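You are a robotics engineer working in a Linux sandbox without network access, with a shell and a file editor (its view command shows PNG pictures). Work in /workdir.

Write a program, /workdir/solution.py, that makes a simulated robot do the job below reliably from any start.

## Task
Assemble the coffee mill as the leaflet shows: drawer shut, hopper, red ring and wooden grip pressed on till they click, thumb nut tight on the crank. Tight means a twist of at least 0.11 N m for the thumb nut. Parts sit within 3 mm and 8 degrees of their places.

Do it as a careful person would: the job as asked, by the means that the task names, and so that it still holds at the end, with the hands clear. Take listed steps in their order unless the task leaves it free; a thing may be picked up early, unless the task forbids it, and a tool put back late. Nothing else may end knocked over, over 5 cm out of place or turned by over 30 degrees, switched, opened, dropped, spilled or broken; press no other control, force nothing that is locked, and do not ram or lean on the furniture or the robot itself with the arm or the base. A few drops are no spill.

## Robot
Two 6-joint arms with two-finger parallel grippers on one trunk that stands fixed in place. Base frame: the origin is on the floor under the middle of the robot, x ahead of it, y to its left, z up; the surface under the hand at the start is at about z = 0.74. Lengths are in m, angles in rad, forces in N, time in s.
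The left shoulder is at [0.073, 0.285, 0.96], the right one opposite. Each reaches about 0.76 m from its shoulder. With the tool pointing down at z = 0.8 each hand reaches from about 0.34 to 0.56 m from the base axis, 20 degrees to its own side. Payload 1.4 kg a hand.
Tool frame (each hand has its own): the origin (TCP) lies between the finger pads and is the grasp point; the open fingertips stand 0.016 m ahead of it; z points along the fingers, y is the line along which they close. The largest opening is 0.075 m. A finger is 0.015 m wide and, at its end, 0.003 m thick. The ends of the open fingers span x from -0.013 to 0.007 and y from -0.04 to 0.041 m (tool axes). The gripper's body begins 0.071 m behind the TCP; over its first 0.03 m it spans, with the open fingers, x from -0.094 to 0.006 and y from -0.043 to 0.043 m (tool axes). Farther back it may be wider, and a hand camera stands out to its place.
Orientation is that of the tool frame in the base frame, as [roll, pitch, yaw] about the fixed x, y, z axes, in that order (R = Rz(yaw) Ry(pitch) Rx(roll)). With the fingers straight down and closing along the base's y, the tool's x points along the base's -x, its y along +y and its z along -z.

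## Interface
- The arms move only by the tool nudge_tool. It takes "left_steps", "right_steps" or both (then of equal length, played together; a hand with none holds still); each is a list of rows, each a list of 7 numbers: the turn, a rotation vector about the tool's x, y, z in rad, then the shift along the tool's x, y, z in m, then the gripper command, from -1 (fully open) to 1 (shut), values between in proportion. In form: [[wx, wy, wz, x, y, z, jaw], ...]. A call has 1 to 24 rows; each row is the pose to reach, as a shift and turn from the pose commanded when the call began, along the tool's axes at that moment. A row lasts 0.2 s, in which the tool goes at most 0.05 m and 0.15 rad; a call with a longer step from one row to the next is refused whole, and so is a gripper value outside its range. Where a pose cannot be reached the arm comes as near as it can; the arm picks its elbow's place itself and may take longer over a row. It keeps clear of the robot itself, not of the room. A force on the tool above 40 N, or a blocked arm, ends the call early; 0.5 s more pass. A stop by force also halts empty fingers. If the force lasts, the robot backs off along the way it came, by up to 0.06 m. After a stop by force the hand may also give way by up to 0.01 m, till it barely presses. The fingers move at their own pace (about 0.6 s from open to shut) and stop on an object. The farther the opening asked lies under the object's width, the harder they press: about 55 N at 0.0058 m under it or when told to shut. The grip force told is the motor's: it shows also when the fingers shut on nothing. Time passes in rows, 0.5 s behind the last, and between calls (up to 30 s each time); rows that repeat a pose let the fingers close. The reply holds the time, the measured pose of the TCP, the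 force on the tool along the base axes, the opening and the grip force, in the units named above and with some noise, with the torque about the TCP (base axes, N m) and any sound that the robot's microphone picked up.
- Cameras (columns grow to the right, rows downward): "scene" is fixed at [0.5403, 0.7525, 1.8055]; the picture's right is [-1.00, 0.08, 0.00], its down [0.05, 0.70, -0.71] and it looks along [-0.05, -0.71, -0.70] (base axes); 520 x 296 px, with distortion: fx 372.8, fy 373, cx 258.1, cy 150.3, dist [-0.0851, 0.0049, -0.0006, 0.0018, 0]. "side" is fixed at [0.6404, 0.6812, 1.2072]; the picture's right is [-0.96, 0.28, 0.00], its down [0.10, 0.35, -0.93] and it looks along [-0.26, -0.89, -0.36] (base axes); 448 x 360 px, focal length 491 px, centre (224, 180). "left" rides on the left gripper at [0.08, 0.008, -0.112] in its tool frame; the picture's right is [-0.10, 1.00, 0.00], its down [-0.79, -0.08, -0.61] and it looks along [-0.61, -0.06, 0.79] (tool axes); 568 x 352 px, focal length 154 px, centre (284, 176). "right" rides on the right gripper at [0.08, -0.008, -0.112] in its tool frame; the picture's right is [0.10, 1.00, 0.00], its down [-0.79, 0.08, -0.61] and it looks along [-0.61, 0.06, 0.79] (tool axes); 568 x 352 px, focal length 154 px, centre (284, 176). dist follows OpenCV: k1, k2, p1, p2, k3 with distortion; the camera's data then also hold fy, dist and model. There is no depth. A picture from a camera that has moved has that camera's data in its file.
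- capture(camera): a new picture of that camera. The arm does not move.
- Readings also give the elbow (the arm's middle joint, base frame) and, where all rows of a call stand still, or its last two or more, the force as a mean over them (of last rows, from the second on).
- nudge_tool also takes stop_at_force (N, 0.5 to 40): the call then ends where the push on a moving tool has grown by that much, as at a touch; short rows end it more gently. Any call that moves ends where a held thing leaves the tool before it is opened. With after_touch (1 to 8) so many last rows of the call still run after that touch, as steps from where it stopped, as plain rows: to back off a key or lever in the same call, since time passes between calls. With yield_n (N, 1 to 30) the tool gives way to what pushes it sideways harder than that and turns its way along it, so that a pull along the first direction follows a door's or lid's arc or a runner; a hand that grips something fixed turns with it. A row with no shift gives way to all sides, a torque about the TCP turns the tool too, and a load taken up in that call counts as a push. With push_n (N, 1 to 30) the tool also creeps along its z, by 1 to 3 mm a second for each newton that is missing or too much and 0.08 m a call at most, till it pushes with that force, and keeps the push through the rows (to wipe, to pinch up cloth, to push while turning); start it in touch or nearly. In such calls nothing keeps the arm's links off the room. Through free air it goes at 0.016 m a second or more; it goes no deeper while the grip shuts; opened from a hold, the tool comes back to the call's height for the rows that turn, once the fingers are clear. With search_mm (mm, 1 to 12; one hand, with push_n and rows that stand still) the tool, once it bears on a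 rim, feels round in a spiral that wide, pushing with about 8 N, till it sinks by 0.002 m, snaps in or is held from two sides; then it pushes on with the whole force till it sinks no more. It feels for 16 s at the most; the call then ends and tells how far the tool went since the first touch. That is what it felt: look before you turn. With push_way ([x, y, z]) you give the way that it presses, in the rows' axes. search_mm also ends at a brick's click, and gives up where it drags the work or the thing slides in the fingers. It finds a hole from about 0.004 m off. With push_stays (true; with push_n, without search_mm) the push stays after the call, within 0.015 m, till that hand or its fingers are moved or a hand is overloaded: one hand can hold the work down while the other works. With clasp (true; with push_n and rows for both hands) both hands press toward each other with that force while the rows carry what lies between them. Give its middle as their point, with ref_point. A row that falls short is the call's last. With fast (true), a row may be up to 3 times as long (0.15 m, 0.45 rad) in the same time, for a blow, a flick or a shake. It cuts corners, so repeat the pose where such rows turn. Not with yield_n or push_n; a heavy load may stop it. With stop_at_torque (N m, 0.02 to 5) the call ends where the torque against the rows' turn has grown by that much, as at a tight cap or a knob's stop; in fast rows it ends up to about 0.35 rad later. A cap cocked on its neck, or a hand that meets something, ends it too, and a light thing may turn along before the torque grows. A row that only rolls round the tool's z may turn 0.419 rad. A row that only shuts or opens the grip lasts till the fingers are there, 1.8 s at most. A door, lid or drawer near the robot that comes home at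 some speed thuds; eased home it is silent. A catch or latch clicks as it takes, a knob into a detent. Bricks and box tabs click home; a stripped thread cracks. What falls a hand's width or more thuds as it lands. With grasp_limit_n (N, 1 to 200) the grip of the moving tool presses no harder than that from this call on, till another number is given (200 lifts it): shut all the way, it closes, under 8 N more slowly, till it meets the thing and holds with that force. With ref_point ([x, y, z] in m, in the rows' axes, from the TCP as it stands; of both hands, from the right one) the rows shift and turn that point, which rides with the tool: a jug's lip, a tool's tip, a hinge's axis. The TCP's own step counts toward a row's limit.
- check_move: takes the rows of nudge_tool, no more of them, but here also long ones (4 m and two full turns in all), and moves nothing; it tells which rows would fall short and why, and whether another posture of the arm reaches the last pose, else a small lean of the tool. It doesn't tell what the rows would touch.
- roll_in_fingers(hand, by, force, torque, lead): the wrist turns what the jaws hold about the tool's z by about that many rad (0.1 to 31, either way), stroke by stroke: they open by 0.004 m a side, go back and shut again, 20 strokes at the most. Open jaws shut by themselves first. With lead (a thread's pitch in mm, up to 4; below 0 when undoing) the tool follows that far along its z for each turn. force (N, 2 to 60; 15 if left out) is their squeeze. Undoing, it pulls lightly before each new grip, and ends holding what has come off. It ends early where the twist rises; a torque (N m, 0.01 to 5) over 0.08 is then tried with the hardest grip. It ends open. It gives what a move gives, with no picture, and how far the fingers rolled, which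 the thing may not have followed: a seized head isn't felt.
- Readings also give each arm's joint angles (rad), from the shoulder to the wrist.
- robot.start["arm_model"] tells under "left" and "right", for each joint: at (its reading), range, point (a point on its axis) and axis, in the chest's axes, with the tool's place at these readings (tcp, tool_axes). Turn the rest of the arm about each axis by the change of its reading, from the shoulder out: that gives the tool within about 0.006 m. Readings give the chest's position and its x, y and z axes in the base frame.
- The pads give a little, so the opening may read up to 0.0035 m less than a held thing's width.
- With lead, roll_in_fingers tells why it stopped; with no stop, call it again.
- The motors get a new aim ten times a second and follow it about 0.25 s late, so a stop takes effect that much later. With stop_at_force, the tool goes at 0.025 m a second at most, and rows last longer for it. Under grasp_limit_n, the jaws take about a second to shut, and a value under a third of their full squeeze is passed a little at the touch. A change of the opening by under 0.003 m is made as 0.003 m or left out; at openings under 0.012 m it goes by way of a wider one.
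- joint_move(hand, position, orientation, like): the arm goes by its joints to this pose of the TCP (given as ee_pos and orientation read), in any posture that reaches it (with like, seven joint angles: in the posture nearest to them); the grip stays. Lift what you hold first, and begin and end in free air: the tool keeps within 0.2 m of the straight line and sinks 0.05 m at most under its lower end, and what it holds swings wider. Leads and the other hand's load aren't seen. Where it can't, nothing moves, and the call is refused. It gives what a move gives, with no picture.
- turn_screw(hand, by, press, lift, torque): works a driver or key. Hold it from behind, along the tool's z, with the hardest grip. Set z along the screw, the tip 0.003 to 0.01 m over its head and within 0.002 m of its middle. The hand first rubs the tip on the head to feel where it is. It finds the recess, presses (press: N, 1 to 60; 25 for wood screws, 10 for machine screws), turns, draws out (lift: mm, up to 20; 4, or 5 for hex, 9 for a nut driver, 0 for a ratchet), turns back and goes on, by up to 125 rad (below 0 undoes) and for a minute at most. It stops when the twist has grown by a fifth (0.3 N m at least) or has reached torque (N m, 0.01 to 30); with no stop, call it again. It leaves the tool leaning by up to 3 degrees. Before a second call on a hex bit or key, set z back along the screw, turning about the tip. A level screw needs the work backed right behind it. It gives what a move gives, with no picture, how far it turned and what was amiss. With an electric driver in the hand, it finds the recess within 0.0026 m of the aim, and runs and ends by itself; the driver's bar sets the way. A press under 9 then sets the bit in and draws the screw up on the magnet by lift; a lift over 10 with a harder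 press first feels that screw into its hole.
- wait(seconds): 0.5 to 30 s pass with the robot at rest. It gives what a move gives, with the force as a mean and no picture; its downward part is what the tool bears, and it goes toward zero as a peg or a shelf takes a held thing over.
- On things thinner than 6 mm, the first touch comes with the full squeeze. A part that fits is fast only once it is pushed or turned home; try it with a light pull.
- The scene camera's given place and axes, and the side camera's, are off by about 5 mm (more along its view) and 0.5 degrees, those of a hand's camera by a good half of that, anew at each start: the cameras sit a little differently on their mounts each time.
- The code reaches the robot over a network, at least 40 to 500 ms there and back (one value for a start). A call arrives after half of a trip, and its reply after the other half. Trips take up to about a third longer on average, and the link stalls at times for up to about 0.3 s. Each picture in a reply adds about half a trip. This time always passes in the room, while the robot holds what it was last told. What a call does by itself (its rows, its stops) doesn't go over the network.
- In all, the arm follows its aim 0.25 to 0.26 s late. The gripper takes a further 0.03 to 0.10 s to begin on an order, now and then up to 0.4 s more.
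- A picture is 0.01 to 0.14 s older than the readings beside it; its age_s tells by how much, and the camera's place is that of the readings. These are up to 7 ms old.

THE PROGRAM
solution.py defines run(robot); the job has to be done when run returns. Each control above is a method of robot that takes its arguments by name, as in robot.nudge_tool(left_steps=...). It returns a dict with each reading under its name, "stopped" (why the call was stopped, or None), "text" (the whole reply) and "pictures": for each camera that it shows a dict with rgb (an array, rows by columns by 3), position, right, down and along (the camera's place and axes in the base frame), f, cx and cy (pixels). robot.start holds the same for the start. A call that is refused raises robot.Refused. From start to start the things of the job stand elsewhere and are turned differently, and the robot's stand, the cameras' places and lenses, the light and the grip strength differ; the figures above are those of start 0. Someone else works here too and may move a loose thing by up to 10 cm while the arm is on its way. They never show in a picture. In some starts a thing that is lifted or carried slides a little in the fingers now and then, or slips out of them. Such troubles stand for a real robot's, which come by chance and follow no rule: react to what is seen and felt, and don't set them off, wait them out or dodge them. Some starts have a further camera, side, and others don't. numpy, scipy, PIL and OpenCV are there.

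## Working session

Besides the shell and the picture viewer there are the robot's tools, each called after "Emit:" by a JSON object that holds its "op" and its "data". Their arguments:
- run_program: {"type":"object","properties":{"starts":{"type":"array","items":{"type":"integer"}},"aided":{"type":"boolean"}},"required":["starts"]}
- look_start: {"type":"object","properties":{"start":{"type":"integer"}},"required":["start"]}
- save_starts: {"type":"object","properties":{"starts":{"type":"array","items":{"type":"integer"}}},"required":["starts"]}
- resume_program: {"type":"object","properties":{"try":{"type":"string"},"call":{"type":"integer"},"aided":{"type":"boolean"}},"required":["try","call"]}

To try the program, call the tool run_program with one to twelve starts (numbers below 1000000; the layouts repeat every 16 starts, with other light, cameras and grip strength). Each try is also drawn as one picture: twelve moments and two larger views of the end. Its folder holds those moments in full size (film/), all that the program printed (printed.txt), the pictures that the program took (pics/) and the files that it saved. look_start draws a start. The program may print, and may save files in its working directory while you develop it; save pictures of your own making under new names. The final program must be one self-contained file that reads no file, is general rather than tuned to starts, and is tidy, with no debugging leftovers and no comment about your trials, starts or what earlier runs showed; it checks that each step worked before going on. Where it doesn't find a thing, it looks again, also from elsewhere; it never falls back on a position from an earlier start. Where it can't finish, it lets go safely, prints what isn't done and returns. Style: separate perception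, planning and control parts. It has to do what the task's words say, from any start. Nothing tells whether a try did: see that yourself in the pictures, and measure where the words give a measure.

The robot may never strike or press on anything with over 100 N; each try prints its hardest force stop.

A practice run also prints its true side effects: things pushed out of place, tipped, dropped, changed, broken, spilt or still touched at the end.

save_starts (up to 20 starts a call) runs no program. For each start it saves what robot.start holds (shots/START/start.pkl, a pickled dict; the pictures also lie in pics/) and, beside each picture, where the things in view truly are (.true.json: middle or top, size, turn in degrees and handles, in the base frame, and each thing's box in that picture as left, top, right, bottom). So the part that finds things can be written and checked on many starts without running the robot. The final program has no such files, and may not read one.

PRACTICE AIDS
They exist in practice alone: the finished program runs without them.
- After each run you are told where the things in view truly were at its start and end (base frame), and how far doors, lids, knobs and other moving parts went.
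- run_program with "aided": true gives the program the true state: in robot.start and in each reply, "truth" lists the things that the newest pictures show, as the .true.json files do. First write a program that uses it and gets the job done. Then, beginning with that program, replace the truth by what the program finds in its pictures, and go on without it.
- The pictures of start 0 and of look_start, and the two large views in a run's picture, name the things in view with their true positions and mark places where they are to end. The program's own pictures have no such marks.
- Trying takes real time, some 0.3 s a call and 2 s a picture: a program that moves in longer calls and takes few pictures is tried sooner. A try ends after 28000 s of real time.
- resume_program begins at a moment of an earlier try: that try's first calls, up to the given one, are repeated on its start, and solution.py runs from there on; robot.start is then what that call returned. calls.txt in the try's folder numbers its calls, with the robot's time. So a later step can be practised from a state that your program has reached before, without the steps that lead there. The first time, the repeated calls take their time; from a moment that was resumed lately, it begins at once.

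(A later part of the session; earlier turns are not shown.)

```bash
cd /workdir && cat src/e_planning.py
```

```text
# ======================================================================================
# Planning: grasps
# ======================================================================================

# Where a part may be held (mm, degrees). The fingertips go up to `bite` beyond the point and stay above
# `floor`. The part can be fitted to the mill if the tool's tilt is under `fitting_tilt`, else only carried.
# With `rim`, the hand is rolled a quarter turn and pinches the near side of a rim of that radius.
# Fingers that close ASKEW on flat sides turn the part into line with them. SIDEWAYS tilts are for toppled parts.
TILTS, SIDEWAYS = np.r_[-66:42:6, 42:67:3], np.r_[-140:-66:6, 72:147:6]
Grip = namedtuple("Grip", "point floor headings width opening cost fitting_tilt bite tilts rim", defaults=(0, 14, TILTS, 0))
ALL_ROUND = np.arange(0, 360, 15)
ALONG_X, ALONG_Y, ASKEW = (0, 180), (90, 270), (15, 30, 150, 165, 195, 210, 330, 345)
NEAR_X, NEAR_Y = (ALL_ROUND[np.abs(wrap(ALL_ROUND - way, 180)) < 65] for way in (0, 90))
GRIPS = {
    "box": [Grip((0, 0, 91), 86, NEAR_X, 54.8, 75, 0)],
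    "drawer": [*(Grip((x, -35.2, 33), 22, ALONG_X, 11.6, 30, 0, 40) for x in (-17, 17)),
               *(Grip((x, y, 34), 18, ALONG_Y, 4, 26, cost) for x in (-30, 30) for y, cost in ((5, 0.3), (48, 0.8))),
               *(Grip((x, 57.5, 34), 18, ALONG_X, 4, 26, 0.7) for x in (-15, 15)),
               *(Grip((x, -36.9, 43), 41.2, ways, 8.2, 34, 2) for x in (-31, 31) for ways in (ALONG_X, ASKEW))],
    "burr": [Grip((0, 0, 16.5), 12, NEAR_X, 37.6, 58, 0, 55), Grip((0, 0, 17.5), 12, ALL_ROUND, 37.6, 58, 1, 0, 4),
             Grip((0, 0, 11), 0, ALONG_X, 37.6, 58, 2, 0, 4, SIDEWAYS)],
    "shaft": [Grip((0, 0, 84), 60, ALL_ROUND, 8, 32, 0, 65),
              Grip((0, 0, 58), -99, (0,), 8, 24, 0.5, 70, 4.5, np.r_[TILTS, SIDEWAYS]),
              Grip((0, 0, 58), -99, (-10, 10), 8, 20, 1.5, 0, 4, np.r_[TILTS, SIDEWAYS])],
    "hopper": [Grip((0, 0, 55), 42, ALONG_X, 17.4, 38, 0, 35), Grip((0, 0, 55), 42, ASKEW, 17.4, 38, 0.5),
               Grip((-21, 0, 55), 46, (0,), 9.4, 28, 1), Grip((21, 0, 55), 46, (180,), 9.4, 28, 1),
               Grip((0, 0, 48.5), 30, NEAR_Y, 4, 26, 2, 0, 11, np.arange(30, 53, 3), 42.3)],
    "ring": [Grip((0, 0, 7), 2, ALL_ROUND, 29, 50, 0, 35, 10), Grip((0, 0, 10), 2, ALL_ROUND, 29, 50, 1, 0, 4),
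             Grip((0, 0, 7), -99, (-15, 0, 15), 29, 44, 1.5, 0, 4, SIDEWAYS)],
    "crank": [Grip((0, 0, 6), 2, ALONG_X, 18.6, 40, 0.3, 40), Grip((20, 0, 7), 2, ALONG_X, 11.4, 34, 0, 40),
              Grip((35, 0, 7), 2, ASKEW, 11.4, 38, 0.6)],
    "nut": [Grip((0, 0, 7), 2.5, ALL_ROUND, 23.4, 44, 0, 1, 9), Grip((0, 0, 9), 2.5, ALL_ROUND, 23.4, 44, 1, 0, 4),
            Grip((0, 0, 7), -99, (-15, 0, 15), 23.4, 38, 1.5, 0, 4, SIDEWAYS)],
    "grip": [Grip((0, 0, 26), 14, ALL_ROUND, 29.8, 50, 0, 35, 11), Grip((0, 0, 26), 14, ALL_ROUND, 29.8, 50, 1, 0, 5),
             Grip((0, 0, 26), -99, (-15, 0, 15), 29.8, 44, 1.5, 0, 5, SIDEWAYS)],
}
Grasp = namedtuple("Grasp", "approach tool width opening cost fits")

# The outermost corners of one half of the shut hand, and the part of the opening by which each moves out.
HAND_CORNERS = np.array([*((x * MM, y * MM, z * MM, 0.5) for z, *xs, _, y in FINGER_SECTIONS[::4] for x in xs),
                         (-0.1, 0.05, -0.062, 0), (0.006, 0.05, -0.062, 0), (0.113, 0.025, -0.11, 0)])


def grasps_of(name):
    """Tool poses in the part's frame, before and after the fingers close, at which the open hand clears the part."""
    found = []
    for grip in GRIPS[name]:
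        heading, tilt, roll = np.multiply(grid(grip.headings, grip.tilts, [-90, 90] if grip.rim else [0]), DEG)
        depth = grip.point[2] - grip.floor - 5.5 * np.abs(np.sin(tilt))
        overlap = np.clip(depth / np.maximum(np.cos(tilt), 0.1), 4, grip.bite)
        lift = np.maximum(overlap * np.cos(tilt) - depth, 0)
        R = tool_axes(0 * tilt, tilt) @ rot_z(roll)
        hand = pose(R, (np.outer(lift, UP) - (16 - overlap)[:, None] * R[..., 2] - [grip.rim, 0, 0]) * MM)
        approach, tool = (pose(rot_z(turn), np.array(grip.point) * MM) @ hand
                          for turn in (heading, heading - wrap(heading, np.pi) * (grip.headings is ASKEW)))
        cost = grip.cost + 20 * (tilt - tilt.min()) ** 2 * (grip.rim > 0)
        found.append([approach, tool, *np.outer([grip.width * MM, grip.opening * MM], np.ones(len(R))), cost,
                      np.abs(tilt) < grip.fitting_tilt * DEG])
    grasps = Grasp(*map(np.concatenate, zip(*found)))
    clear = gaps(hand_shapes(grasps.approach, grasps.opening), [(SHAPES[name], np.eye(4))], 3 * MM) > 1.4 * MM
    return Grasp(*(a[clear] for a in grasps))


# ======================================================================================
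# Planning: transfers, paths and viewpoints
# ======================================================================================

class Setback(Exception):
    """A step didn't go as planned."""


class NoWay(Setback):
    """No plan was found."""


Transfer = namedtuple("Transfer", "cost hand grasp goal")
LEAST_ROOM, TRAVEL_GAP, HOLD_GAP = 0.09, 30 * MM, 5 * MM
LIFT, RIGHTING_TURN, DEAD_END = 40 * MM, 68 * DEG, 10.0
REST = np.array([-0.1, 0.0, 1.7, 1.15, np.pi / 2, 0.0])
BACK_OFF, ON_RING = shift([0, 0, -40 * MM]), shift([0, 0, 10 * MM])
BETWEEN_ARMS = np.array([0.42, 0.0])
DRAWER_MOUTH = shift(np.array([0, -135, 11]) * MM)
BOX_ROOM, DRAWER_ROOM = Shape(block(78, 78, (-9, 99), TABLE)), Shape(block(54, (-205, 0), (-9, 99), TABLE))


def rooms_against(name):
    """The spaces round the box that this thing has to stay out of."""
    return [BOX_ROOM] if name == "drawer" else [BOX_ROOM, DRAWER_ROOM]


def raised(T, height):
    return shift(np.multiply.outer(height, UP)) @ T


def within_limits(q, room=LEAST_ROOM):
    return np.clip(q, JOINT_LOW + room, JOINT_HIGH - room)


def joint_line(hand, start, end, step):
    """Joint vectors after `start` up to `end`, between which no part of the hand goes much over `step`."""
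    T = forward(hand, np.linspace(start, end, 9))
    way = norm(np.diff(apply(T, np.array([[0, 0, 0], [0.1, 0, -0.13], [-0.1, 0, -0.1]])), axis=0)).max() * 8
    return np.linspace(start, end, int(way / step) + 2)[1:]


class Planner:
    """Chooses how to move, from what the world is believed to be."""

    def __init__(self, world):
        self.world = world
        self.random = np.random.default_rng(0)
        self.grasps = {name: grasps_of(name) for name in GRIPS}

    def clearance(self, hand, q, opening, without=(), load=None, other_arm=True, keep_clear=()):
        """For a stack of joint readings: how near the arm and its load come to anything."""
        world = self.world
        moving = world.arm_shapes(hand, q, opening)[:-1]
        if load:
            moving.append((SHAPES[load], moving[2][1] @ inv(world.tool(hand)) @ world.pose(load)))
        fixed = world.thing_bodies([*without, *(world.group(load) if load else [])]) + [(TRUNK, np.eye(4)), *keep_clear]
        gap = gaps(moving, fixed + (world.arm_bodies(OTHER[hand]) if other_arm else []), TRAVEL_GAP)
        heights = [(T[:, 2, :3] @ shape.corners.T).min(1) + T[:, 2, 3] - TABLE_Z for shape, T in moving]
        return np.min([gap, *heights[2 if without else 0:]], axis=0)

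    def reach_costs(self, name, hand, tools, rise, steepness=1.0):
        """For tool poses by place and grasp: how awkward it is for the arm to hold the part there and `rise` above."""
        grasps = self.grasps[name]
        q, above = (self.world.joints_for(hand, T) for T in (tools, raised(tools, rise)))
        room = np.minimum(joint_room(q), joint_room(above))
        tilt = np.arctan2(-tools[..., 2, 0], -tools[..., 2, 2])
        cost = 2 * steepness * (tilt - 0.2) ** 2 + 0.15 * q[..., 5] ** 2 + 4 * np.maximum(0.25 - room, 0) + grasps.cost
        along_x, along_y, along_z, height = np.moveaxis(tools[..., 2, :], -1, 0)
        slopes = np.stack([along_x, -np.abs(along_y), along_z, -np.abs(along_y) * grasps.opening], -1)
        over_table = height + (slopes @ HAND_CORNERS.T).min(-1) > TABLE_Z + 0.7 * MM
        return np.where((room > LEAST_ROOM) & over_table, cost, np.inf)

    def crowding_costs(self, name, hand, tools, rise, costs, touching=()):
        """Adds to these costs for how near the hand comes to other things."""
        costs, ignored = costs.copy(), [*self.world.group(name), *touching]
        place, grasp = np.nonzero(np.isfinite(costs))
        if len(place):
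            tools, opening = tools[place, grasp], self.grasps[name].opening[grasp]
            _, first, same = np.unique(tools.reshape(-1, 16).round(4) + 0.0, True, True, axis=0)
            gap = np.min([self.clearance(hand, self.world.joints_for(hand, raised(tools[first], height)), opening[first],
                                         ignored, other_arm=False) for height in (0, rise)], axis=0)
            costs[place, grasp] += np.where(gap > HOLD_GAP, 2 * (1 - gap / TRAVEL_GAP) ** 3, np.inf)[same.ravel()]
        return costs

    def holding(self, name, places):
        return places[:, None] @ self.grasps[name].tool

    def fitting_costs(self, name, places, rise, touching=(), hands=HANDS):
        tools, costs = self.holding(name, places), {}
        for hand in HANDS:
            reach = np.where(self.grasps[name].fits & (hand in hands), self.reach_costs(name, hand, tools, rise, 3), np.inf)
            costs[hand] = self.crowding_costs(name, hand, tools, rise, reach, touching)
        return costs

    def pick_costs(self, name):
        """By hand and grasp. For a part that is held already, only the present grasp counts."""
        world, grasps, holder = self.world, self.grasps[name], self.world.holder(name)
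        if holder:
            miss = np.abs((world.pose(name) @ grasps.tool - world.tool(holder)) * [1, 1, 1, 50]).sum((1, 2)) + 0.3 * grasps.cost
            return {hand: np.where((miss == miss.min()) & (hand == holder), 0, np.inf)[None] for hand in HANDS}
        tools = (world.pose(name) @ grasps.approach)[None]
        return {hand: self.crowding_costs(name, hand, tools, LIFT, self.reach_costs(name, hand, tools, LIFT, 0.3))
                for hand in HANDS}

    def discourage(self, name, grasp):
        """Makes a grasp that has failed, and its neighbours, dearer."""
        grasps = self.grasps[name]
        grasps.cost[np.abs((grasps.approach - grasp.approach) * [1, 1, 1, 30]).max((1, 2)) < 0.15] += 1

    def best_of(self, name, goals, costs):
        """The cheapest transfer from tables of costs by hand, goal and grasp."""
        hand = min(costs, key=lambda h: costs[h].min())
        goal, grasp = np.unravel_index(costs[hand].argmin(), costs[hand].shape)
        return Transfer(costs[hand].min(), hand, Grasp(*(a[grasp] for a in self.grasps[name])), goals[goal])

    def transfer(self, name, goals, goal_costs):
        """The best way to take the part straight to one of the goals."""
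        pick = self.pick_costs(name)
        return self.best_of(name, goals, {hand: pick[hand] + goal_costs[hand] for hand in HANDS})

    def free_spots(self, name, rest, keep_clear):
        """Places on the table with room for the part in this resting pose, and their costs."""
        world, shape = self.world, SHAPES[name]
        x, y, yaw = grid(np.arange(0.24, 0.56, 0.03), np.arange(-0.54, 0.55, 0.03), ALL_ROUND[::2] * DEG)
        spots = pose(rot_z(yaw), np.c_[x, y, np.full(len(x), TABLE_Z)])[self.random.permutation(len(x))[:1200]]
        rolls = lean_of(rest) > 0.1
        spots = spots[world.on_table(apply(spots @ rest, shape.corners * (2.5 if rolls else 1)))]
        gap = gaps([(shape, spots @ rest)], [*world.thing_bodies([name]), *keep_clear], 60 * MM)
        spots, gap = spots[gap > 30 * MM][:160], gap[gap > 30 * MM][:160]
        if not len(spots):
            raise NoWay("no free spot for the " + name)
        return spots, 20 * (60 * MM - gap) + 1.5 * norm(spots[:, :3, 3] - world.pose(name)[:3, 3])

    def by_way_of(self, name, drops, rests, extra, onward):
        """The best transfer to one of the `drops`; its cost includes taking the part on from where it then rests."""
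        pick, some = self.pick_costs(name), np.arange(len(drops))
        for closely in (False, True):
            leave, take = {}, {}
            for hand, (costs, places) in itertools.product(HANDS, ((leave, drops), (take, rests))):
                tools = self.holding(name, places[some])
                costs[hand] = self.reach_costs(name, hand, tools, LIFT, 0.5) + (pick if costs is leave else onward)[hand]
                if closely:
                    costs[hand] = self.crowding_costs(name, hand, tools, LIFT, costs[hand])
            later = np.min([take[hand].min(1) for hand in HANDS], axis=0)
            later = np.minimum(later, DEAD_END + 10 * norm(rests[some, :2, 3] - BETWEEN_ARMS)) + extra[some]
            totals = {hand: leave[hand] + later[:, None] for hand in HANDS}
            if not closely:
                some = np.min([cost.min(1) for cost in totals.values()], axis=0).argsort()[:12]
        return self.best_of(name, drops[some], totals)

    def stopover(self, name, goal_costs=None, keep_clear=()):
        """The best way to a free spot of the table. A toppled part is set on its edge, from where it tips upright."""
        lean, spin = lean_of(self.world.pose(name)), spin_of(self.world.pose(name))
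        onward, plans = {hand: goal_costs[hand].min(0) if goal_costs else 0 for hand in HANDS}, []
        if name != "shaft":
            spots, extra = self.free_spots(name, resting(name), keep_clear)
            drops = spots @ resting(name, max(lean - RIGHTING_TURN, 0), spin)
            plans.append(self.by_way_of(name, drops, spots @ resting(name, 0, spin), extra, onward))
            onward = {hand: 5 + self.reach_costs(name, hand, self.holding(name, drops[:60]), LIFT, 0.5).min(0)
                      for hand in HANDS if lean > np.pi / 4}
        if onward:
            lying = resting(name, TOPPLED[name], spin)
            spots, extra = self.free_spots(name, lying, keep_clear)
            plans.append(self.by_way_of(name, spots @ lying, spots @ lying, extra + len(plans), onward))
        return min(plans, key=lambda plan: plan.cost)

    def site(self):
        """Where to stand the box so that both hands reach it from above, and what lies in the way there."""
        world = self.world
        x, y, yaw = grid([0.3, 0.32, 0.34, 0.36], np.arange(-3, 4) * 0.025, ALL_ROUND * DEG)
        sites = pose(rot_z(yaw), np.c_[x, y, np.full(len(x), TABLE_Z)])
        sites = sites[world.on_table(apply(sites, SHAPES["box"].corners)) & ((sites @ DRAWER_MOUTH)[:, 0, 3] > 0.26)]
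        reach = np.sort([norm(sites[:, :2, 3] - ARM_BASE[hand][:2]) for hand in HANDS], axis=0)
        in_way = {name: gaps([(room, sites) for room in rooms_against(name)], [(SHAPES[name], world.pose(name))], MM) <= 0
                  for name in SHAPES if name in world.known - {"box"}}
        extra = (60 * np.maximum(reach[0] - 0.38, 0) + 15 * np.maximum(reach[1] - 0.385, 0)
                 + sum(np.where(blocks, 1 if name in GRIPS else np.inf, 0) for name, blocks in in_way.items()))
        pick, tools = self.pick_costs("box"), self.holding("box", sites)
        costs = {hand: pick[hand] + self.reach_costs("box", hand, tools, LIFT, 0) + extra[:, None] for hand in HANDS}
        best = np.min(list(costs.values()), axis=(0, 2)).argsort()[:30]
        drawer = np.min(list(self.fitting_costs("drawer", sites[best] @ DRAWER_MOUTH, LIFT, GRIPS).values()), axis=(0, 2))
        plan = self.best_of("box", sites[best], {hand: costs[hand][best] + drawer[:, None] for hand in HANDS})
        index = np.abs(sites - plan.goal).sum((1, 2)).argmin()
        return plan, [name for name in in_way if in_way[name][index]]

    def path(self, hand, goal, load=None):
        """Joint waypoints to the goal that keep well clear of everything."""
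        start, opening = self.world.links[hand].q, self.world.opening[hand]
        ends = np.array([start, goal])
        tips = forward(hand, ends)
        end_gaps = self.clearance(hand, ends, opening, load=load)
        nodes = [start, goal]
        for q, T in zip(ends, tips):
            inward = -rot_z(bearing(hand, T[:3, 3]))[:, 0]
            nodes += [within_limits(inverse(hand, shift(up * UP + back * inward) @ T), 0.12)
                      for up, back in ((.03, 0), (.06, 0), (.1, 0), (.15, 0), (.22, 0), (.03, .07), (.1, .1), (.22, .1))]
            nodes += [np.r_[q[0], REST[1:]], np.r_[q[0], REST[1:] - [0.1, 0.2, 0, 0, 0]]]
        nodes = np.array(nodes)
        places = forward(hand, nodes)[:, :3, 3]
        lengths = norm(places[:, None] - places) + 0.1 * norm(nodes[:, None] - nodes) + 0.01

        def is_free(i, j, margin):
            q = joint_line(hand, nodes[i], nodes[j], 15 * MM)
            ways = norm(forward(hand, q)[:, None, :3, 3] - tips[:, :3, 3])
            needed = np.minimum((end_gaps - 0.3 * np.abs(end_gaps) - MM + 0.25 * ways).min(1), margin)
            return (self.clearance(hand, q, opening, load=load) >= needed).all()

        for margin in (0.95 * TRAVEL_GAP, 0.5 * TRAVEL_GAP):
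            edges, checked = lengths.copy(), {}
            while True:
                came_from = dijkstra(edges, indices=1, return_predecessors=True)[1]
                if came_from[0] < 0:
                    break
                route = [0]
                while route[-1] != 1:
                    route.append(came_from[route[-1]])
                for i, j in zip(route, route[1:]):
                    if (i, j) not in checked:
                        checked[i, j] = is_free(i, j, margin)
                    if not checked[i, j]:
                        edges[i, j] = edges[j, i] = 0
                        break
                else:
                    return nodes[route[1:]]
        raise NoWay("no free path for the %s arm" % hand)

    def viewpoint(self, hand, target, names, slope, across=None, keep_clear=()):
        """Joints from which the hand's camera sees `target` from about `slope` above, crosswise to `across`."""
        world = self.world
        toward = bearing(hand, target)
        azimuth, rise, distance, aside, tilt = grid(toward + np.arange(-80, 81, 20) * DEG, slope + np.arange(-1, 3) * 0.2,
                                                    [.15, .18, .22, .27, .34, .45], np.arange(-40, 41, 20) * DEG,
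                                                    np.arange(10, 75, 12) * DEG)
        sight = tool_axes(azimuth, np.pi / 2 - rise)[..., 2]
        R, eye = tool_axes(azimuth + aside, tilt), target - distance[:, None] * sight
        tools = pose(R, eye - R @ world.mounts[hand][:3, 3])
        q = world.joints_for(hand, tools)
        x, y, z = (sight[:, None] @ R @ world.mounts[hand][:3, :3])[:, 0].T
        cost = distance * (6 + 4 * z) + 1.5 * np.abs(rise - slope) + 0.1 * norm(q - REST)
        if across is not None:
            cost += 1.5 * np.cos(azimuth - across) ** 2
        usable = np.flatnonzero((joint_room(q) > 0.15) & (np.abs(x) < 1.1 * z) & (y > -0.7 * z) & (y < 0.5 * z))
        usable = usable[cost[usable].argsort()]
        marks = target + 14 * MM * np.r_[np.eye(3), -np.eye(3)[:2]]
        others = world.thing_bodies(names) + world.arm_bodies(OTHER[hand])[2:]
        for batch in batches(usable, 60):
            for k in batch[self.clearance(hand, q[batch], FULL_OPENING, keep_clear=keep_clear) >= TRAVEL_GAP]:
                depth = cast(others + hand_shapes(tools[k], FULL_OPENING)[:3], eye[k], unit(marks - eye[k]))[0]
                if (depth > norm(marks - eye[k])).all():
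                    return q[k]
        raise NoWay("no viewpoint for the %s camera" % hand)

    def ease(self, hand, tools, opening, touching, other_arm=False):
        """For stacks of tool poses that the hand goes through in turn: the cost of their tightness."""
        q = self.world.joints_for(hand, np.array(tools))
        room, gap = joint_room(q).min(0), np.zeros(q.shape[1])
        if (room > LEAST_ROOM).any():
            gap[room > LEAST_ROOM] = np.min([self.clearance(hand, row[room > LEAST_ROOM], opening, touching, other_arm=other_arm)
                                             for row in q], axis=0)
        return np.where(gap > HOLD_GAP, 10 * np.maximum(0.16 - room, 0) + 100 * np.maximum(12 * MM - gap, 0), np.inf)

    def backstop(self, hand, hub):
        """The tool pose at which the flat, shut fingers lie across the path of the crank's end, or None."""
        direction, tilt = grid(-SIDE[hand] * np.arange(0, 121, 15) * DEG, np.arange(62, 79, 4) * DEG)
        R = tool_axes(direction + np.pi - SIDE[hand] * 20 * DEG, tilt) @ rot_z(SIDE[hand] * np.pi / 2)
        tools = pose(R, hub + CRANK_LENGTH * MM * rot_z(direction)[..., 0]) @ shift([0, 0, 4 * MM])
        cost = self.ease(hand, [tools, raised(tools, LIFT)], 4 * MM, ["nut"]) - 0.1 * tilt
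        return tools[cost.argmin()] if np.isfinite(cost.min()) else None

    def pinch(self, hand, middle):
        """The tool pose at which the flat fingers close on the wooden grip from above and on the crank from below."""
        inward = np.arctan2(*(self.world.pose("crank")[:3, 3] - middle)[1::-1])
        aside, tilt, roll = np.multiply(grid(np.arange(-75, 76, 15), np.arange(62, 81, 3), [-90, 90]), DEG)
        tools = pose(tool_axes(inward + aside, tilt) @ rot_z(roll), middle) @ shift([4 * MM, 0, -MM])
        cost = self.ease(hand, [tools, tools @ BACK_OFF], FULL_OPENING, ["grip", "crank"])
        if np.isinf(cost.min()):
            raise NoWay("the crank's end is out of reach")
        return tools[(cost + 10 * (tilt - 76 * DEG) ** 2 + 0.3 * aside ** 2).argmin()]

    def ring_hold(self, hand):
        """A tool pose that holds the red ring astride the crank, leaning away from the other hand."""
        aside, tilt = np.multiply(grid(np.arange(-26, 1, 4), np.arange(18, 40, 3)), DEG)
        middle, heading = apply(self.world.pose("ring"), [0, 0, 8 * MM]), yaw_of(self.world.pose("crank")) + aside
        start, end = (pose(tool_axes(heading + turn, tilt), middle) @ inv(ON_RING) for turn in (0, 30 * DEG))
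        cost = self.ease(hand, [start, end, raised(start, LIFT)], 46 * MM, ["ring", "nut", "crank", "hopper"], True)
        if np.isinf(cost.min()):
            raise NoWay("the red ring is out of reach")
        return start[(cost + (aside + 10 * DEG) ** 2 + (tilt - 24 * DEG) ** 2).argmin()]

    def reaches_over(self, hand, point):
        return joint_room(self.world.joints_for(hand, pose(tool_axes(bearing(hand, point), 0.0), point))) > LEAST_ROOM

    def poke(self, box, point):
        """The hand, and its axes, that best pushes along the box's y at this point with the flat of its fingers."""
        heading, tilt = grid(yaw_of(box) + np.array([0, np.pi]), np.arange(-24, 37, 6) * DEG)
        R = tool_axes(heading, tilt)
        tools = [pose(R, point + box[:3, :3] @ way) for way in ((0, -HOLD_GAP, 0), (0, -0.065, 0), (0, -0.065, 0.05))]
        costs = {hand: self.ease(hand, tools, 0.0, ["drawer"]) + tilt ** 2
                 + 0.2 * norm(self.world.joints_for(hand, tools[2]) - self.world.links[hand].q) for hand in HANDS}
        hand = min(HANDS, key=lambda h: costs[h].min())
        if np.isinf(costs[hand].min()):
            raise NoWay("the drawer's knob is out of reach")
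        return hand, R[costs[hand].argmin()]
```

```bash
cd /workdir && cat src/f_control.py src/g_handling.py
```

```text
# ======================================================================================
# Control
# ======================================================================================

STIFFNESS = np.array([80.0, 80, 80, 10, 10, 10])
FRICTION_LAG = np.array([0.005, 0.015, 0.008, 0.009, 0.007, 0.006])
SHAKE = FRICTION_LAG * [1, 1, -1, -1, -1, 1]
ROW_SHIFT, ROW_TURN, ROWS_PER_CALL = 0.048, 0.145, 24
FULL_SQUEEZE = 200


class Arm:
    """Drives one arm by joint vectors. The joints are springs with dry friction."""

    def __init__(self, robot, world, hand, arms):
        self.robot, self.world, self.hand, self.arms = robot, world, hand, arms
        self.aim = self.q
        self.droop = np.zeros(6)
        self.jaw, self.squeeze, self.load = -1.0, FULL_SQUEEZE, 0.0
        self.heard = ""

    @property
    def q(self):
        return self.world.links[self.hand].q

    @property
    def tool(self):
        return self.world.tool(self.hand)

    @property
    def opening(self):
        return self.world.opening[self.hand]

    def joints_for(self, T):
        return self.world.joints_for(self.hand, T)

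    def rows_between(self, start, end, pace):
        step = difference(forward(self.hand, end), forward(self.hand, start))
        if norm(step[:3]) < pace * ROW_SHIFT and norm(step[3:]) < pace * ROW_TURN:
            return [end]
        return self.rows_between(start, (start + end) / 2, pace) + self.rows_between((start + end) / 2, end, pace)

    def play(self, aims, fast=False):
        """Commands these joint vectors, one to a row."""
        aims = [self.aim, *within_limits(np.array(aims), 0.06)]
        aims = [q for pair in zip(aims, aims[1:]) for q in self.rows_between(*pair, 3 if fast else 1)]
        for batch in batches(aims, ROWS_PER_CALL):
            steps = inv(forward(self.hand, self.aim)) @ forward(self.hand, batch)
            rows = np.c_[rot_log(steps[:, :3, :3]), steps[:, :3, 3], np.full(len(batch), self.jaw)].round(9)
            reply = self.robot.nudge_tool(**{self.hand + "_steps": rows.tolist()}, fast=fast, grasp_limit_n=self.squeeze)
            self.world.take_readings(reply)
            self.heard += reply["text"]
            self.aim = batch[-1]
            if reply["stopped"]:
                for arm in self.arms.values():
                    arm.aim = arm.q
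                raise Setback(reply["stopped"])
            if "out of reach" in reply["text"]:
                self.world.take_readings(self.robot.wait(seconds=1.5))
                self.aim = self.aims_for(self.q)
                raise Setback("the %s arm fell short" % self.hand)

    def set_jaw(self, width, squeeze=FULL_SQUEEZE):
        self.jaw, self.squeeze = 1 - 2 * min(width / FULL_OPENING, 1), squeeze

    def open_to(self, width):
        self.set_jaw(width)
        self.play([self.aim] * 2)

    def strain(self, q, force):
        """How far the aims have to lie beyond the joints for the tool to push with this force."""
        work = forward(self.hand, q[..., None, :] + 1e-6 * np.eye(7, 6, -1))[..., :3, 3] @ force
        return (work[..., 1:] - work[..., :1]) * 1e6 / STIFFNESS

    def aims_for(self, q):
        return q + self.droop + self.strain(q, self.load * UP)

    def follow(self, waypoints, step):
        ends = [self.q, *waypoints]
        self.play(self.aims_for(np.vstack([joint_line(self.hand, a, b, step) for a, b in zip(ends, ends[1:])] + ends[-1:])))

    def leading_aims(self, tools, force=0 * UP):
        """Aims that take the tool through these poses: each is ahead of its joint by the lag of friction."""
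        q, leads = self.joints_for(np.array(tools)), [0]
        for step in np.diff(np.vstack([self.q, q]), axis=0):
            leads.append(np.clip(leads[-1] + 2 * step, -0.8 * FRICTION_LAG, 0.8 * FRICTION_LAG))
        return self.aims_for(q) + leads[1:] + self.strain(q, force)

    def slide(self, T, step=8 * MM):
        """Moves the tool along a straight line."""
        way = difference(T, self.tool)
        parts = np.linspace(0, 1, int(max(norm(way[:3]), 0.1 * norm(way[3:])) / step) + 2)[1:]
        self.play(self.leading_aims([twisted(self.tool, part * way) for part in parts]))

    def push(self, q, force):
        """Builds up a force on what the tool touches with the joints at q."""
        self.play(np.linspace(self.aim, self.aims_for(q) + self.strain(q, force), 5)[1:])

    def press_home(self):
        """Presses down, harder and harder, till it clicks; tells whether it did."""
        q, height = self.q, self.tool[2, 3]
        for force in range(4, 37, 4):
            if "snap" not in self.heard and self.tool[2, 3] > height - 9 * MM:
                self.push(q, -force * UP)
        self.push(q, -2 * UP)
        return "snap" in self.heard

    def bear(self, load):
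        """Takes up a weight, or gives it over, without moving."""
        self.load = load
        self.push(self.q, 0 * UP)

    def settle(self, T, tolerance, tries=4):
        """Shakes the joints out of their friction till the tool rests at T; tells how far off it is."""
        q = self.joints_for(T)
        for _ in range(tries):
            if self.miss(T) < tolerance:
                break
            fading = np.r_[np.linspace(1.6, 0.5, 14) * (-1) ** np.arange(14), 0]
            self.play(self.aims_for(q) + fading[:, None] * SHAKE)
            self.droop = np.clip(self.droop + 0.6 * (q - self.q), -0.03, 0.03)
        return self.miss(T)

    def compliance(self, way):
        """How far the tool gives way in this direction for each newton."""
        return way @ (jacobian(self.hand, self.q) @ self.strain(self.q, way))[:3]

    def miss(self, T):
        return norm(difference(T, self.tool) * [1, 1, 0.7, 0.05, 0.05, 0.05])

# ======================================================================================
# Control: handling things
# ======================================================================================

Hold = namedtuple("Hold", "name arm grasp")
SURVEY = np.array([(-0.35, 0.1, 1.5, 1.0, 1.8, -0.4), (0.2, 0.25, 1.35, 0.9, 1.2, 0.5),
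                   (0.6, -0.1, 1.8, 0.85, 1.57, 0), (0.85, 0.15, 1.55, 1.3, 1.57, -0.3)])
WIGGLE_PERIODS, WIGGLE_PHASES = np.array([6, 6, 5, 9, 11, 12]), np.array([np.pi / 2, 0, 0, 0, 0, 0])


def is_displaced(name, T, before):
    step = difference(T, before)
    spun = 0 if name in ROUND else norm(step[3:])
    return norm(step[:3]) > 12 * MM or max(spun, norm(T[:3, 2] - before[:3, 2])) > 15 * DEG


class Handler:
    """Finds things, picks them up, brings them into line and lets them go."""

    def __init__(self, robot):
        self.world = World(robot.start)
        self.lookout, self.planner = Lookout(robot, self.world), Planner(self.world)
        self.arms = {}
        for hand in HANDS:
            self.arms[hand] = Arm(robot, self.world, hand, self.arms)
        self.first_views = [View(name, picture, robot.start) for name, picture in robot.start["pictures"].items()]
        self.held = None

    def look(self, *cameras):
        """Follows the things. If one seems gone, looks again with all cameras, and goes on only if it is still there."""
        world, lookout = self.world, self.lookout
        places = {name: world.pose(name) for name in world.loose() if name in world.known}
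        views = lookout.look(*cameras)
        if doubted := [name for name in places if name not in world.known]:
            more = views + lookout.shoot(*(name for name in world.cameras if name not in cameras))
            lookout.review(more)
            lookout.locate(more, PLAIN)
            for name in doubted:
                if name not in world.known or is_displaced(name, world.pose(name), places[name]):
                    raise Setback("the %s isn't where it was" % name)
        return views

    def travel(self, arm, q, opening=None):
        if opening is not None and abs(arm.opening - opening) > 2 * MM:
            arm.open_to(opening)
        load = self.held.name if self.held and self.held.arm is arm else None
        arm.follow(self.planner.path(arm.hand, q, load), (22 if load else 36) * MM)

    def park(self, arm):
        if np.abs(arm.q - REST).max() > 0.1:
            self.travel(arm, REST)

    def free_arms(self):
        return [arm for arm in self.arms.values() if not self.held or self.held.arm is not arm]

    def survey(self):
        """Pictures of the whole table from all sides."""
        lookout, views = self.lookout, []
        for arm in self.arms.values():
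            self.park(arm)
        for arm in self.free_arms():
            arm.set_jaw(FULL_OPENING)
            for k in np.flatnonzero(self.planner.clearance(arm.hand, SURVEY, FULL_OPENING) >= TRAVEL_GAP):
                self.travel(arm, SURVEY[k])
                views += lookout.shoot(arm.hand, *([] if k % 3 else ["scene"]))
            self.park(arm)
        return sorted(lookout.shoot(*lookout.fixed_cameras, *HANDS) + views, key=lambda view: view.camera != "scene")

    def take_stock(self):
        self.lookout.take_stock(self.survey() + self.first_views)

    def find_missing(self):
        """Looks from where the hands are, then from near where the thing last was, then all over the table."""
        world, lookout, views = self.world, self.lookout, []
        for source in (lambda: lookout.shoot(*lookout.fixed_cameras, *HANDS), self.peer, self.survey):
            if world.missing():
                views += source()
                lookout.review(views)
                lookout.locate(views, LIKELY if source == self.survey else PLAIN)

    def peer(self):
        name, views = self.world.missing()[0], []
        spot = np.r_[self.world.pose(name)[:2, 3], TABLE_Z + 20 * MM]
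        anywhere_near = [(Shape(drum(170, (0, 130), TABLE)), shift(spot))]
        for arm in self.free_arms():
            with contextlib.suppress(NoWay):
                self.travel(arm, self.planner.viewpoint(arm.hand, spot, [], 0.9, keep_clear=anywhere_near))
                views += self.lookout.shoot(arm.hand)
                self.park(arm)
        return views + self.lookout.shoot(*self.lookout.fixed_cameras)

    def write_off(self, name):
        """The thing is loose from now on, and has to be found anew."""
        self.world.put(name, self.world.pose(name), np.ones(6))
        self.world.forget(name)

    def recover(self):
        """After a setback: a dropped part written off, the hands up and out of touch."""
        if self.held:
            name, arm, grasp = self.held
            arm.bear(arm.load)
            if arm.opening < max(grasp.width / 4, 1.2 * MM):
                self.write_off(name)
                self.held, arm.load = None, 0.0
        for arm in self.arms.values():
            if np.abs(arm.q - REST).max() > 0.1:
                if arm in self.free_arms() and arm.jaw > 0.99:
                    arm.open_to(arm.opening + 20 * MM)
                self.rise(arm)
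        for arm in self.free_arms():
            if arm.jaw > -1:
                arm.open_to(FULL_OPENING)

    def rise(self, arm):
        if abs(arm.tool[2, 1]) > 0.85 and arm in self.free_arms():
            arm.slide(arm.tool @ BACK_OFF)
        heights = np.arange(0, 0.111, 0.01)
        tools = raised(arm.tool, heights)
        usable = (joint_room(arm.joints_for(tools)) > LEAST_ROOM) & (tools[:, 2, 3] < TABLE_Z + 0.28)
        arm.slide(tools[np.cumprod(usable[1:]).sum()])

    def tool_for(self, T):
        """The tool pose that brings the held thing to T."""
        return T @ inv(self.world.pose(self.held.name)) @ self.held.arm.tool

    def reach_for(self, name, arm, grasp):
        """Brings the open fingers round the part, looking on the way."""
        world, place = self.world, self.world.pose(name)
        self.travel(arm, arm.joints_for(raised(place @ grasp.approach, LIFT)), grasp.opening)
        for height, tolerance, tries in ((LIFT, 2 * MM, 1), (0, MM, 4)):
            world.loosen(name, spread(1, 0, 0, 0.5))
            views = self.look(arm.hand)
            self.lookout.mend_spin(name, views if height else [])
            if self.lookout.matches.get(name, 1) < HARDLY_SEEN:
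                self.write_off(name)
            if name not in world.known or is_displaced(name, world.pose(name), place):
                raise Setback("the %s isn't as it was" % name)
            arm.settle(raised(world.pose(name) @ grasp.approach, height), tolerance, tries)
            if height:
                arm.slide(raised(world.pose(name) @ grasp.approach, 3 * MM))

    def pick(self, name, plan):
        world, arm, grasp = self.world, self.arms[plan.hand], plan.grasp
        self.park(self.arms[OTHER[arm.hand]])
        if self.held:
            return
        self.reach_for(name, arm, grasp)
        arm.open_to(0)
        if not max(grasp.width - 4.5 * MM, 0.8 * MM) < arm.opening < grasp.width + 5 * MM:
            world.loosen(name, spread(4, 0, 0, 8))
            self.planner.discourage(name, grasp)
            raise Setback("the fingers didn't get the %s" % name)
        world.put(name, world.pose(name) @ grasp.approach @ inv(grasp.tool), spread(1.3, 1, 1, 3), world.tools[arm.hand])
        self.held, top = Hold(name, arm, grasp), raised(arm.tool, LIFT)
        arm.bear(sum(WEIGHT[part] for part in world.group(name)))
        arm.slide(top)
        arm.settle(top, 3 * MM, 2)
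        self.check_hold()

    def check_hold(self, *more_cameras):
        name, arm, grasp = self.held
        if arm.opening < max(grasp.width / 4, 0.8 * MM):
            raise Setback("the %s has slipped out" % name)
        self.world.loosen(name, spread(0.3, 0.3, 0.3, 0.3))
        return self.look(arm.hand, *more_cameras)

    def carry(self, T):
        self.travel(self.held.arm, self.held.arm.joints_for(self.tool_for(T)))

    def set_down(self, goal):
        name, arm, _ = self.held
        self.carry(raised(goal, LIFT))
        self.check_hold()
        arm.settle(self.tool_for(raised(goal, LIFT)), 3 * MM, 2)
        arm.slide(self.tool_for(raised(goal, 6 * MM)))
        arm.slide(self.tool_for(raised(goal, -2 * MM)), 2 * MM)
        arm.bear(0)
        self.release(settled(name, self.world.pose(name)), spread(2 + 3 * (lean_of(goal) > 0), 0.1, 0.02, 2))
        self.look(arm.hand)

    def release(self, place, sigma, on=None, rise=LIFT):
        name, arm, grasp = self.held
        self.world.put(name, place, sigma, self.world.things.get(on))
        self.held = None
        arm.open_to(grasp.opening)
        arm.slide(raised(arm.tool, rise))

    def move(self, name, plan):
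        if not np.isfinite(plan.cost):
            raise NoWay("the %s is out of reach" % name)
        self.pick(name, plan)
        self.set_down(plan.goal)

    def fetch(self, name, goals, rise, touching=(), hands=HANDS):
        """Takes the part so that it can be fitted at one of the goals, by way of the table if need be; tells which."""
        world, planner = self.world, self.planner
        for _ in range(4):
            costs = planner.fitting_costs(name, goals, rise, touching, hands)
            plan = planner.transfer(name, goals, costs)
            if plan.cost > (20 if name == "shaft" else 1.5):
                detour = planner.stopover(name, costs, [(BOX_ROOM, world.pose("box"))])
                if not detour.cost + 0.5 >= plan.cost or np.isinf(plan.cost):
                    self.move(name, detour)
                    continue
            self.pick(name, plan)
            return np.abs(goals - plan.goal).sum((1, 2)).argmin()
        raise NoWay("no grasp by which the %s can be fitted" % name)

    def watch(self, point, names, places):
        """Brings the free hand's camera to see `point` from the side, clear of the held part's coming places."""
        world, arm = self.world, self.held.arm
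        other, sight = self.arms[OTHER[arm.hand]], point - world.cameras[arm.hand].pose[:3, 3]
        taken = [piece for T in places for piece in world.arm_shapes(arm.hand, arm.joints_for(self.tool_for(T)), 0.05)]
        other.set_jaw(FULL_OPENING)
        with contextlib.suppress(NoWay):
            self.travel(other, self.planner.viewpoint(other.hand, point, names, 0.3, np.arctan2(*sight[1::-1]), taken))

    def align(self, target, tolerance, *more_cameras):
        """Looks and corrects till the held part is at target()."""
        arm = self.held.arm
        for _ in range(4):
            views = self.check_hold(*more_cameras)
            if arm.miss(self.tool_for(target())) < 1.3 * tolerance:
                break
            arm.settle(self.tool_for(target()), tolerance, 5)
        return views

    def insert(self, place, end, force, swing, pivot=(0, 0, 0)):
        """Moves the held part along place(distance to go) as far as `end`; tells what is left to go.

        Where it sticks, it is pushed with `force` and wiggled about the pivot by growing multiples of `swing`.
        """
        name, arm, _ = self.held
        way, pivot = unit(place(0)[:3, 3] - place(10 * MM)[:3, 3]), shift(pivot)
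        rows, effort = np.arange(1, ROWS_PER_CALL + 1)[:, None], 0
        wiggle = np.sin(2 * np.pi * rows / WIGGLE_PERIODS + WIGGLE_PHASES) * np.abs(np.sin(np.pi * rows / len(rows))) ** 0.5

        def to_go():
            return (place(0)[:3, 3] - self.world.pose(name)[:3, 3]) @ way

        for _ in range(30):
            left = to_go()
            if left < end + (2 * MM if effort > 1 else 0) or effort > 4:
                break
            if effort:
                poses = [place(left) @ twisted(pivot, step) @ inv(pivot) for step in effort * wiggle * swing]
                q = arm.joints_for(self.tool_for(np.array(poses)))
                arm.play(arm.aims_for(q) + arm.strain(q, force))
            else:
                distances = np.linspace(left, max(left - 12 * MM, end - 3 * MM), 9)[1:]
                arm.play(arm.leading_aims([self.tool_for(place(distance)) for distance in distances]))
            effort = effort + 1 if left - to_go() < (2 if effort else 6) * MM else 0
        return to_go()
```

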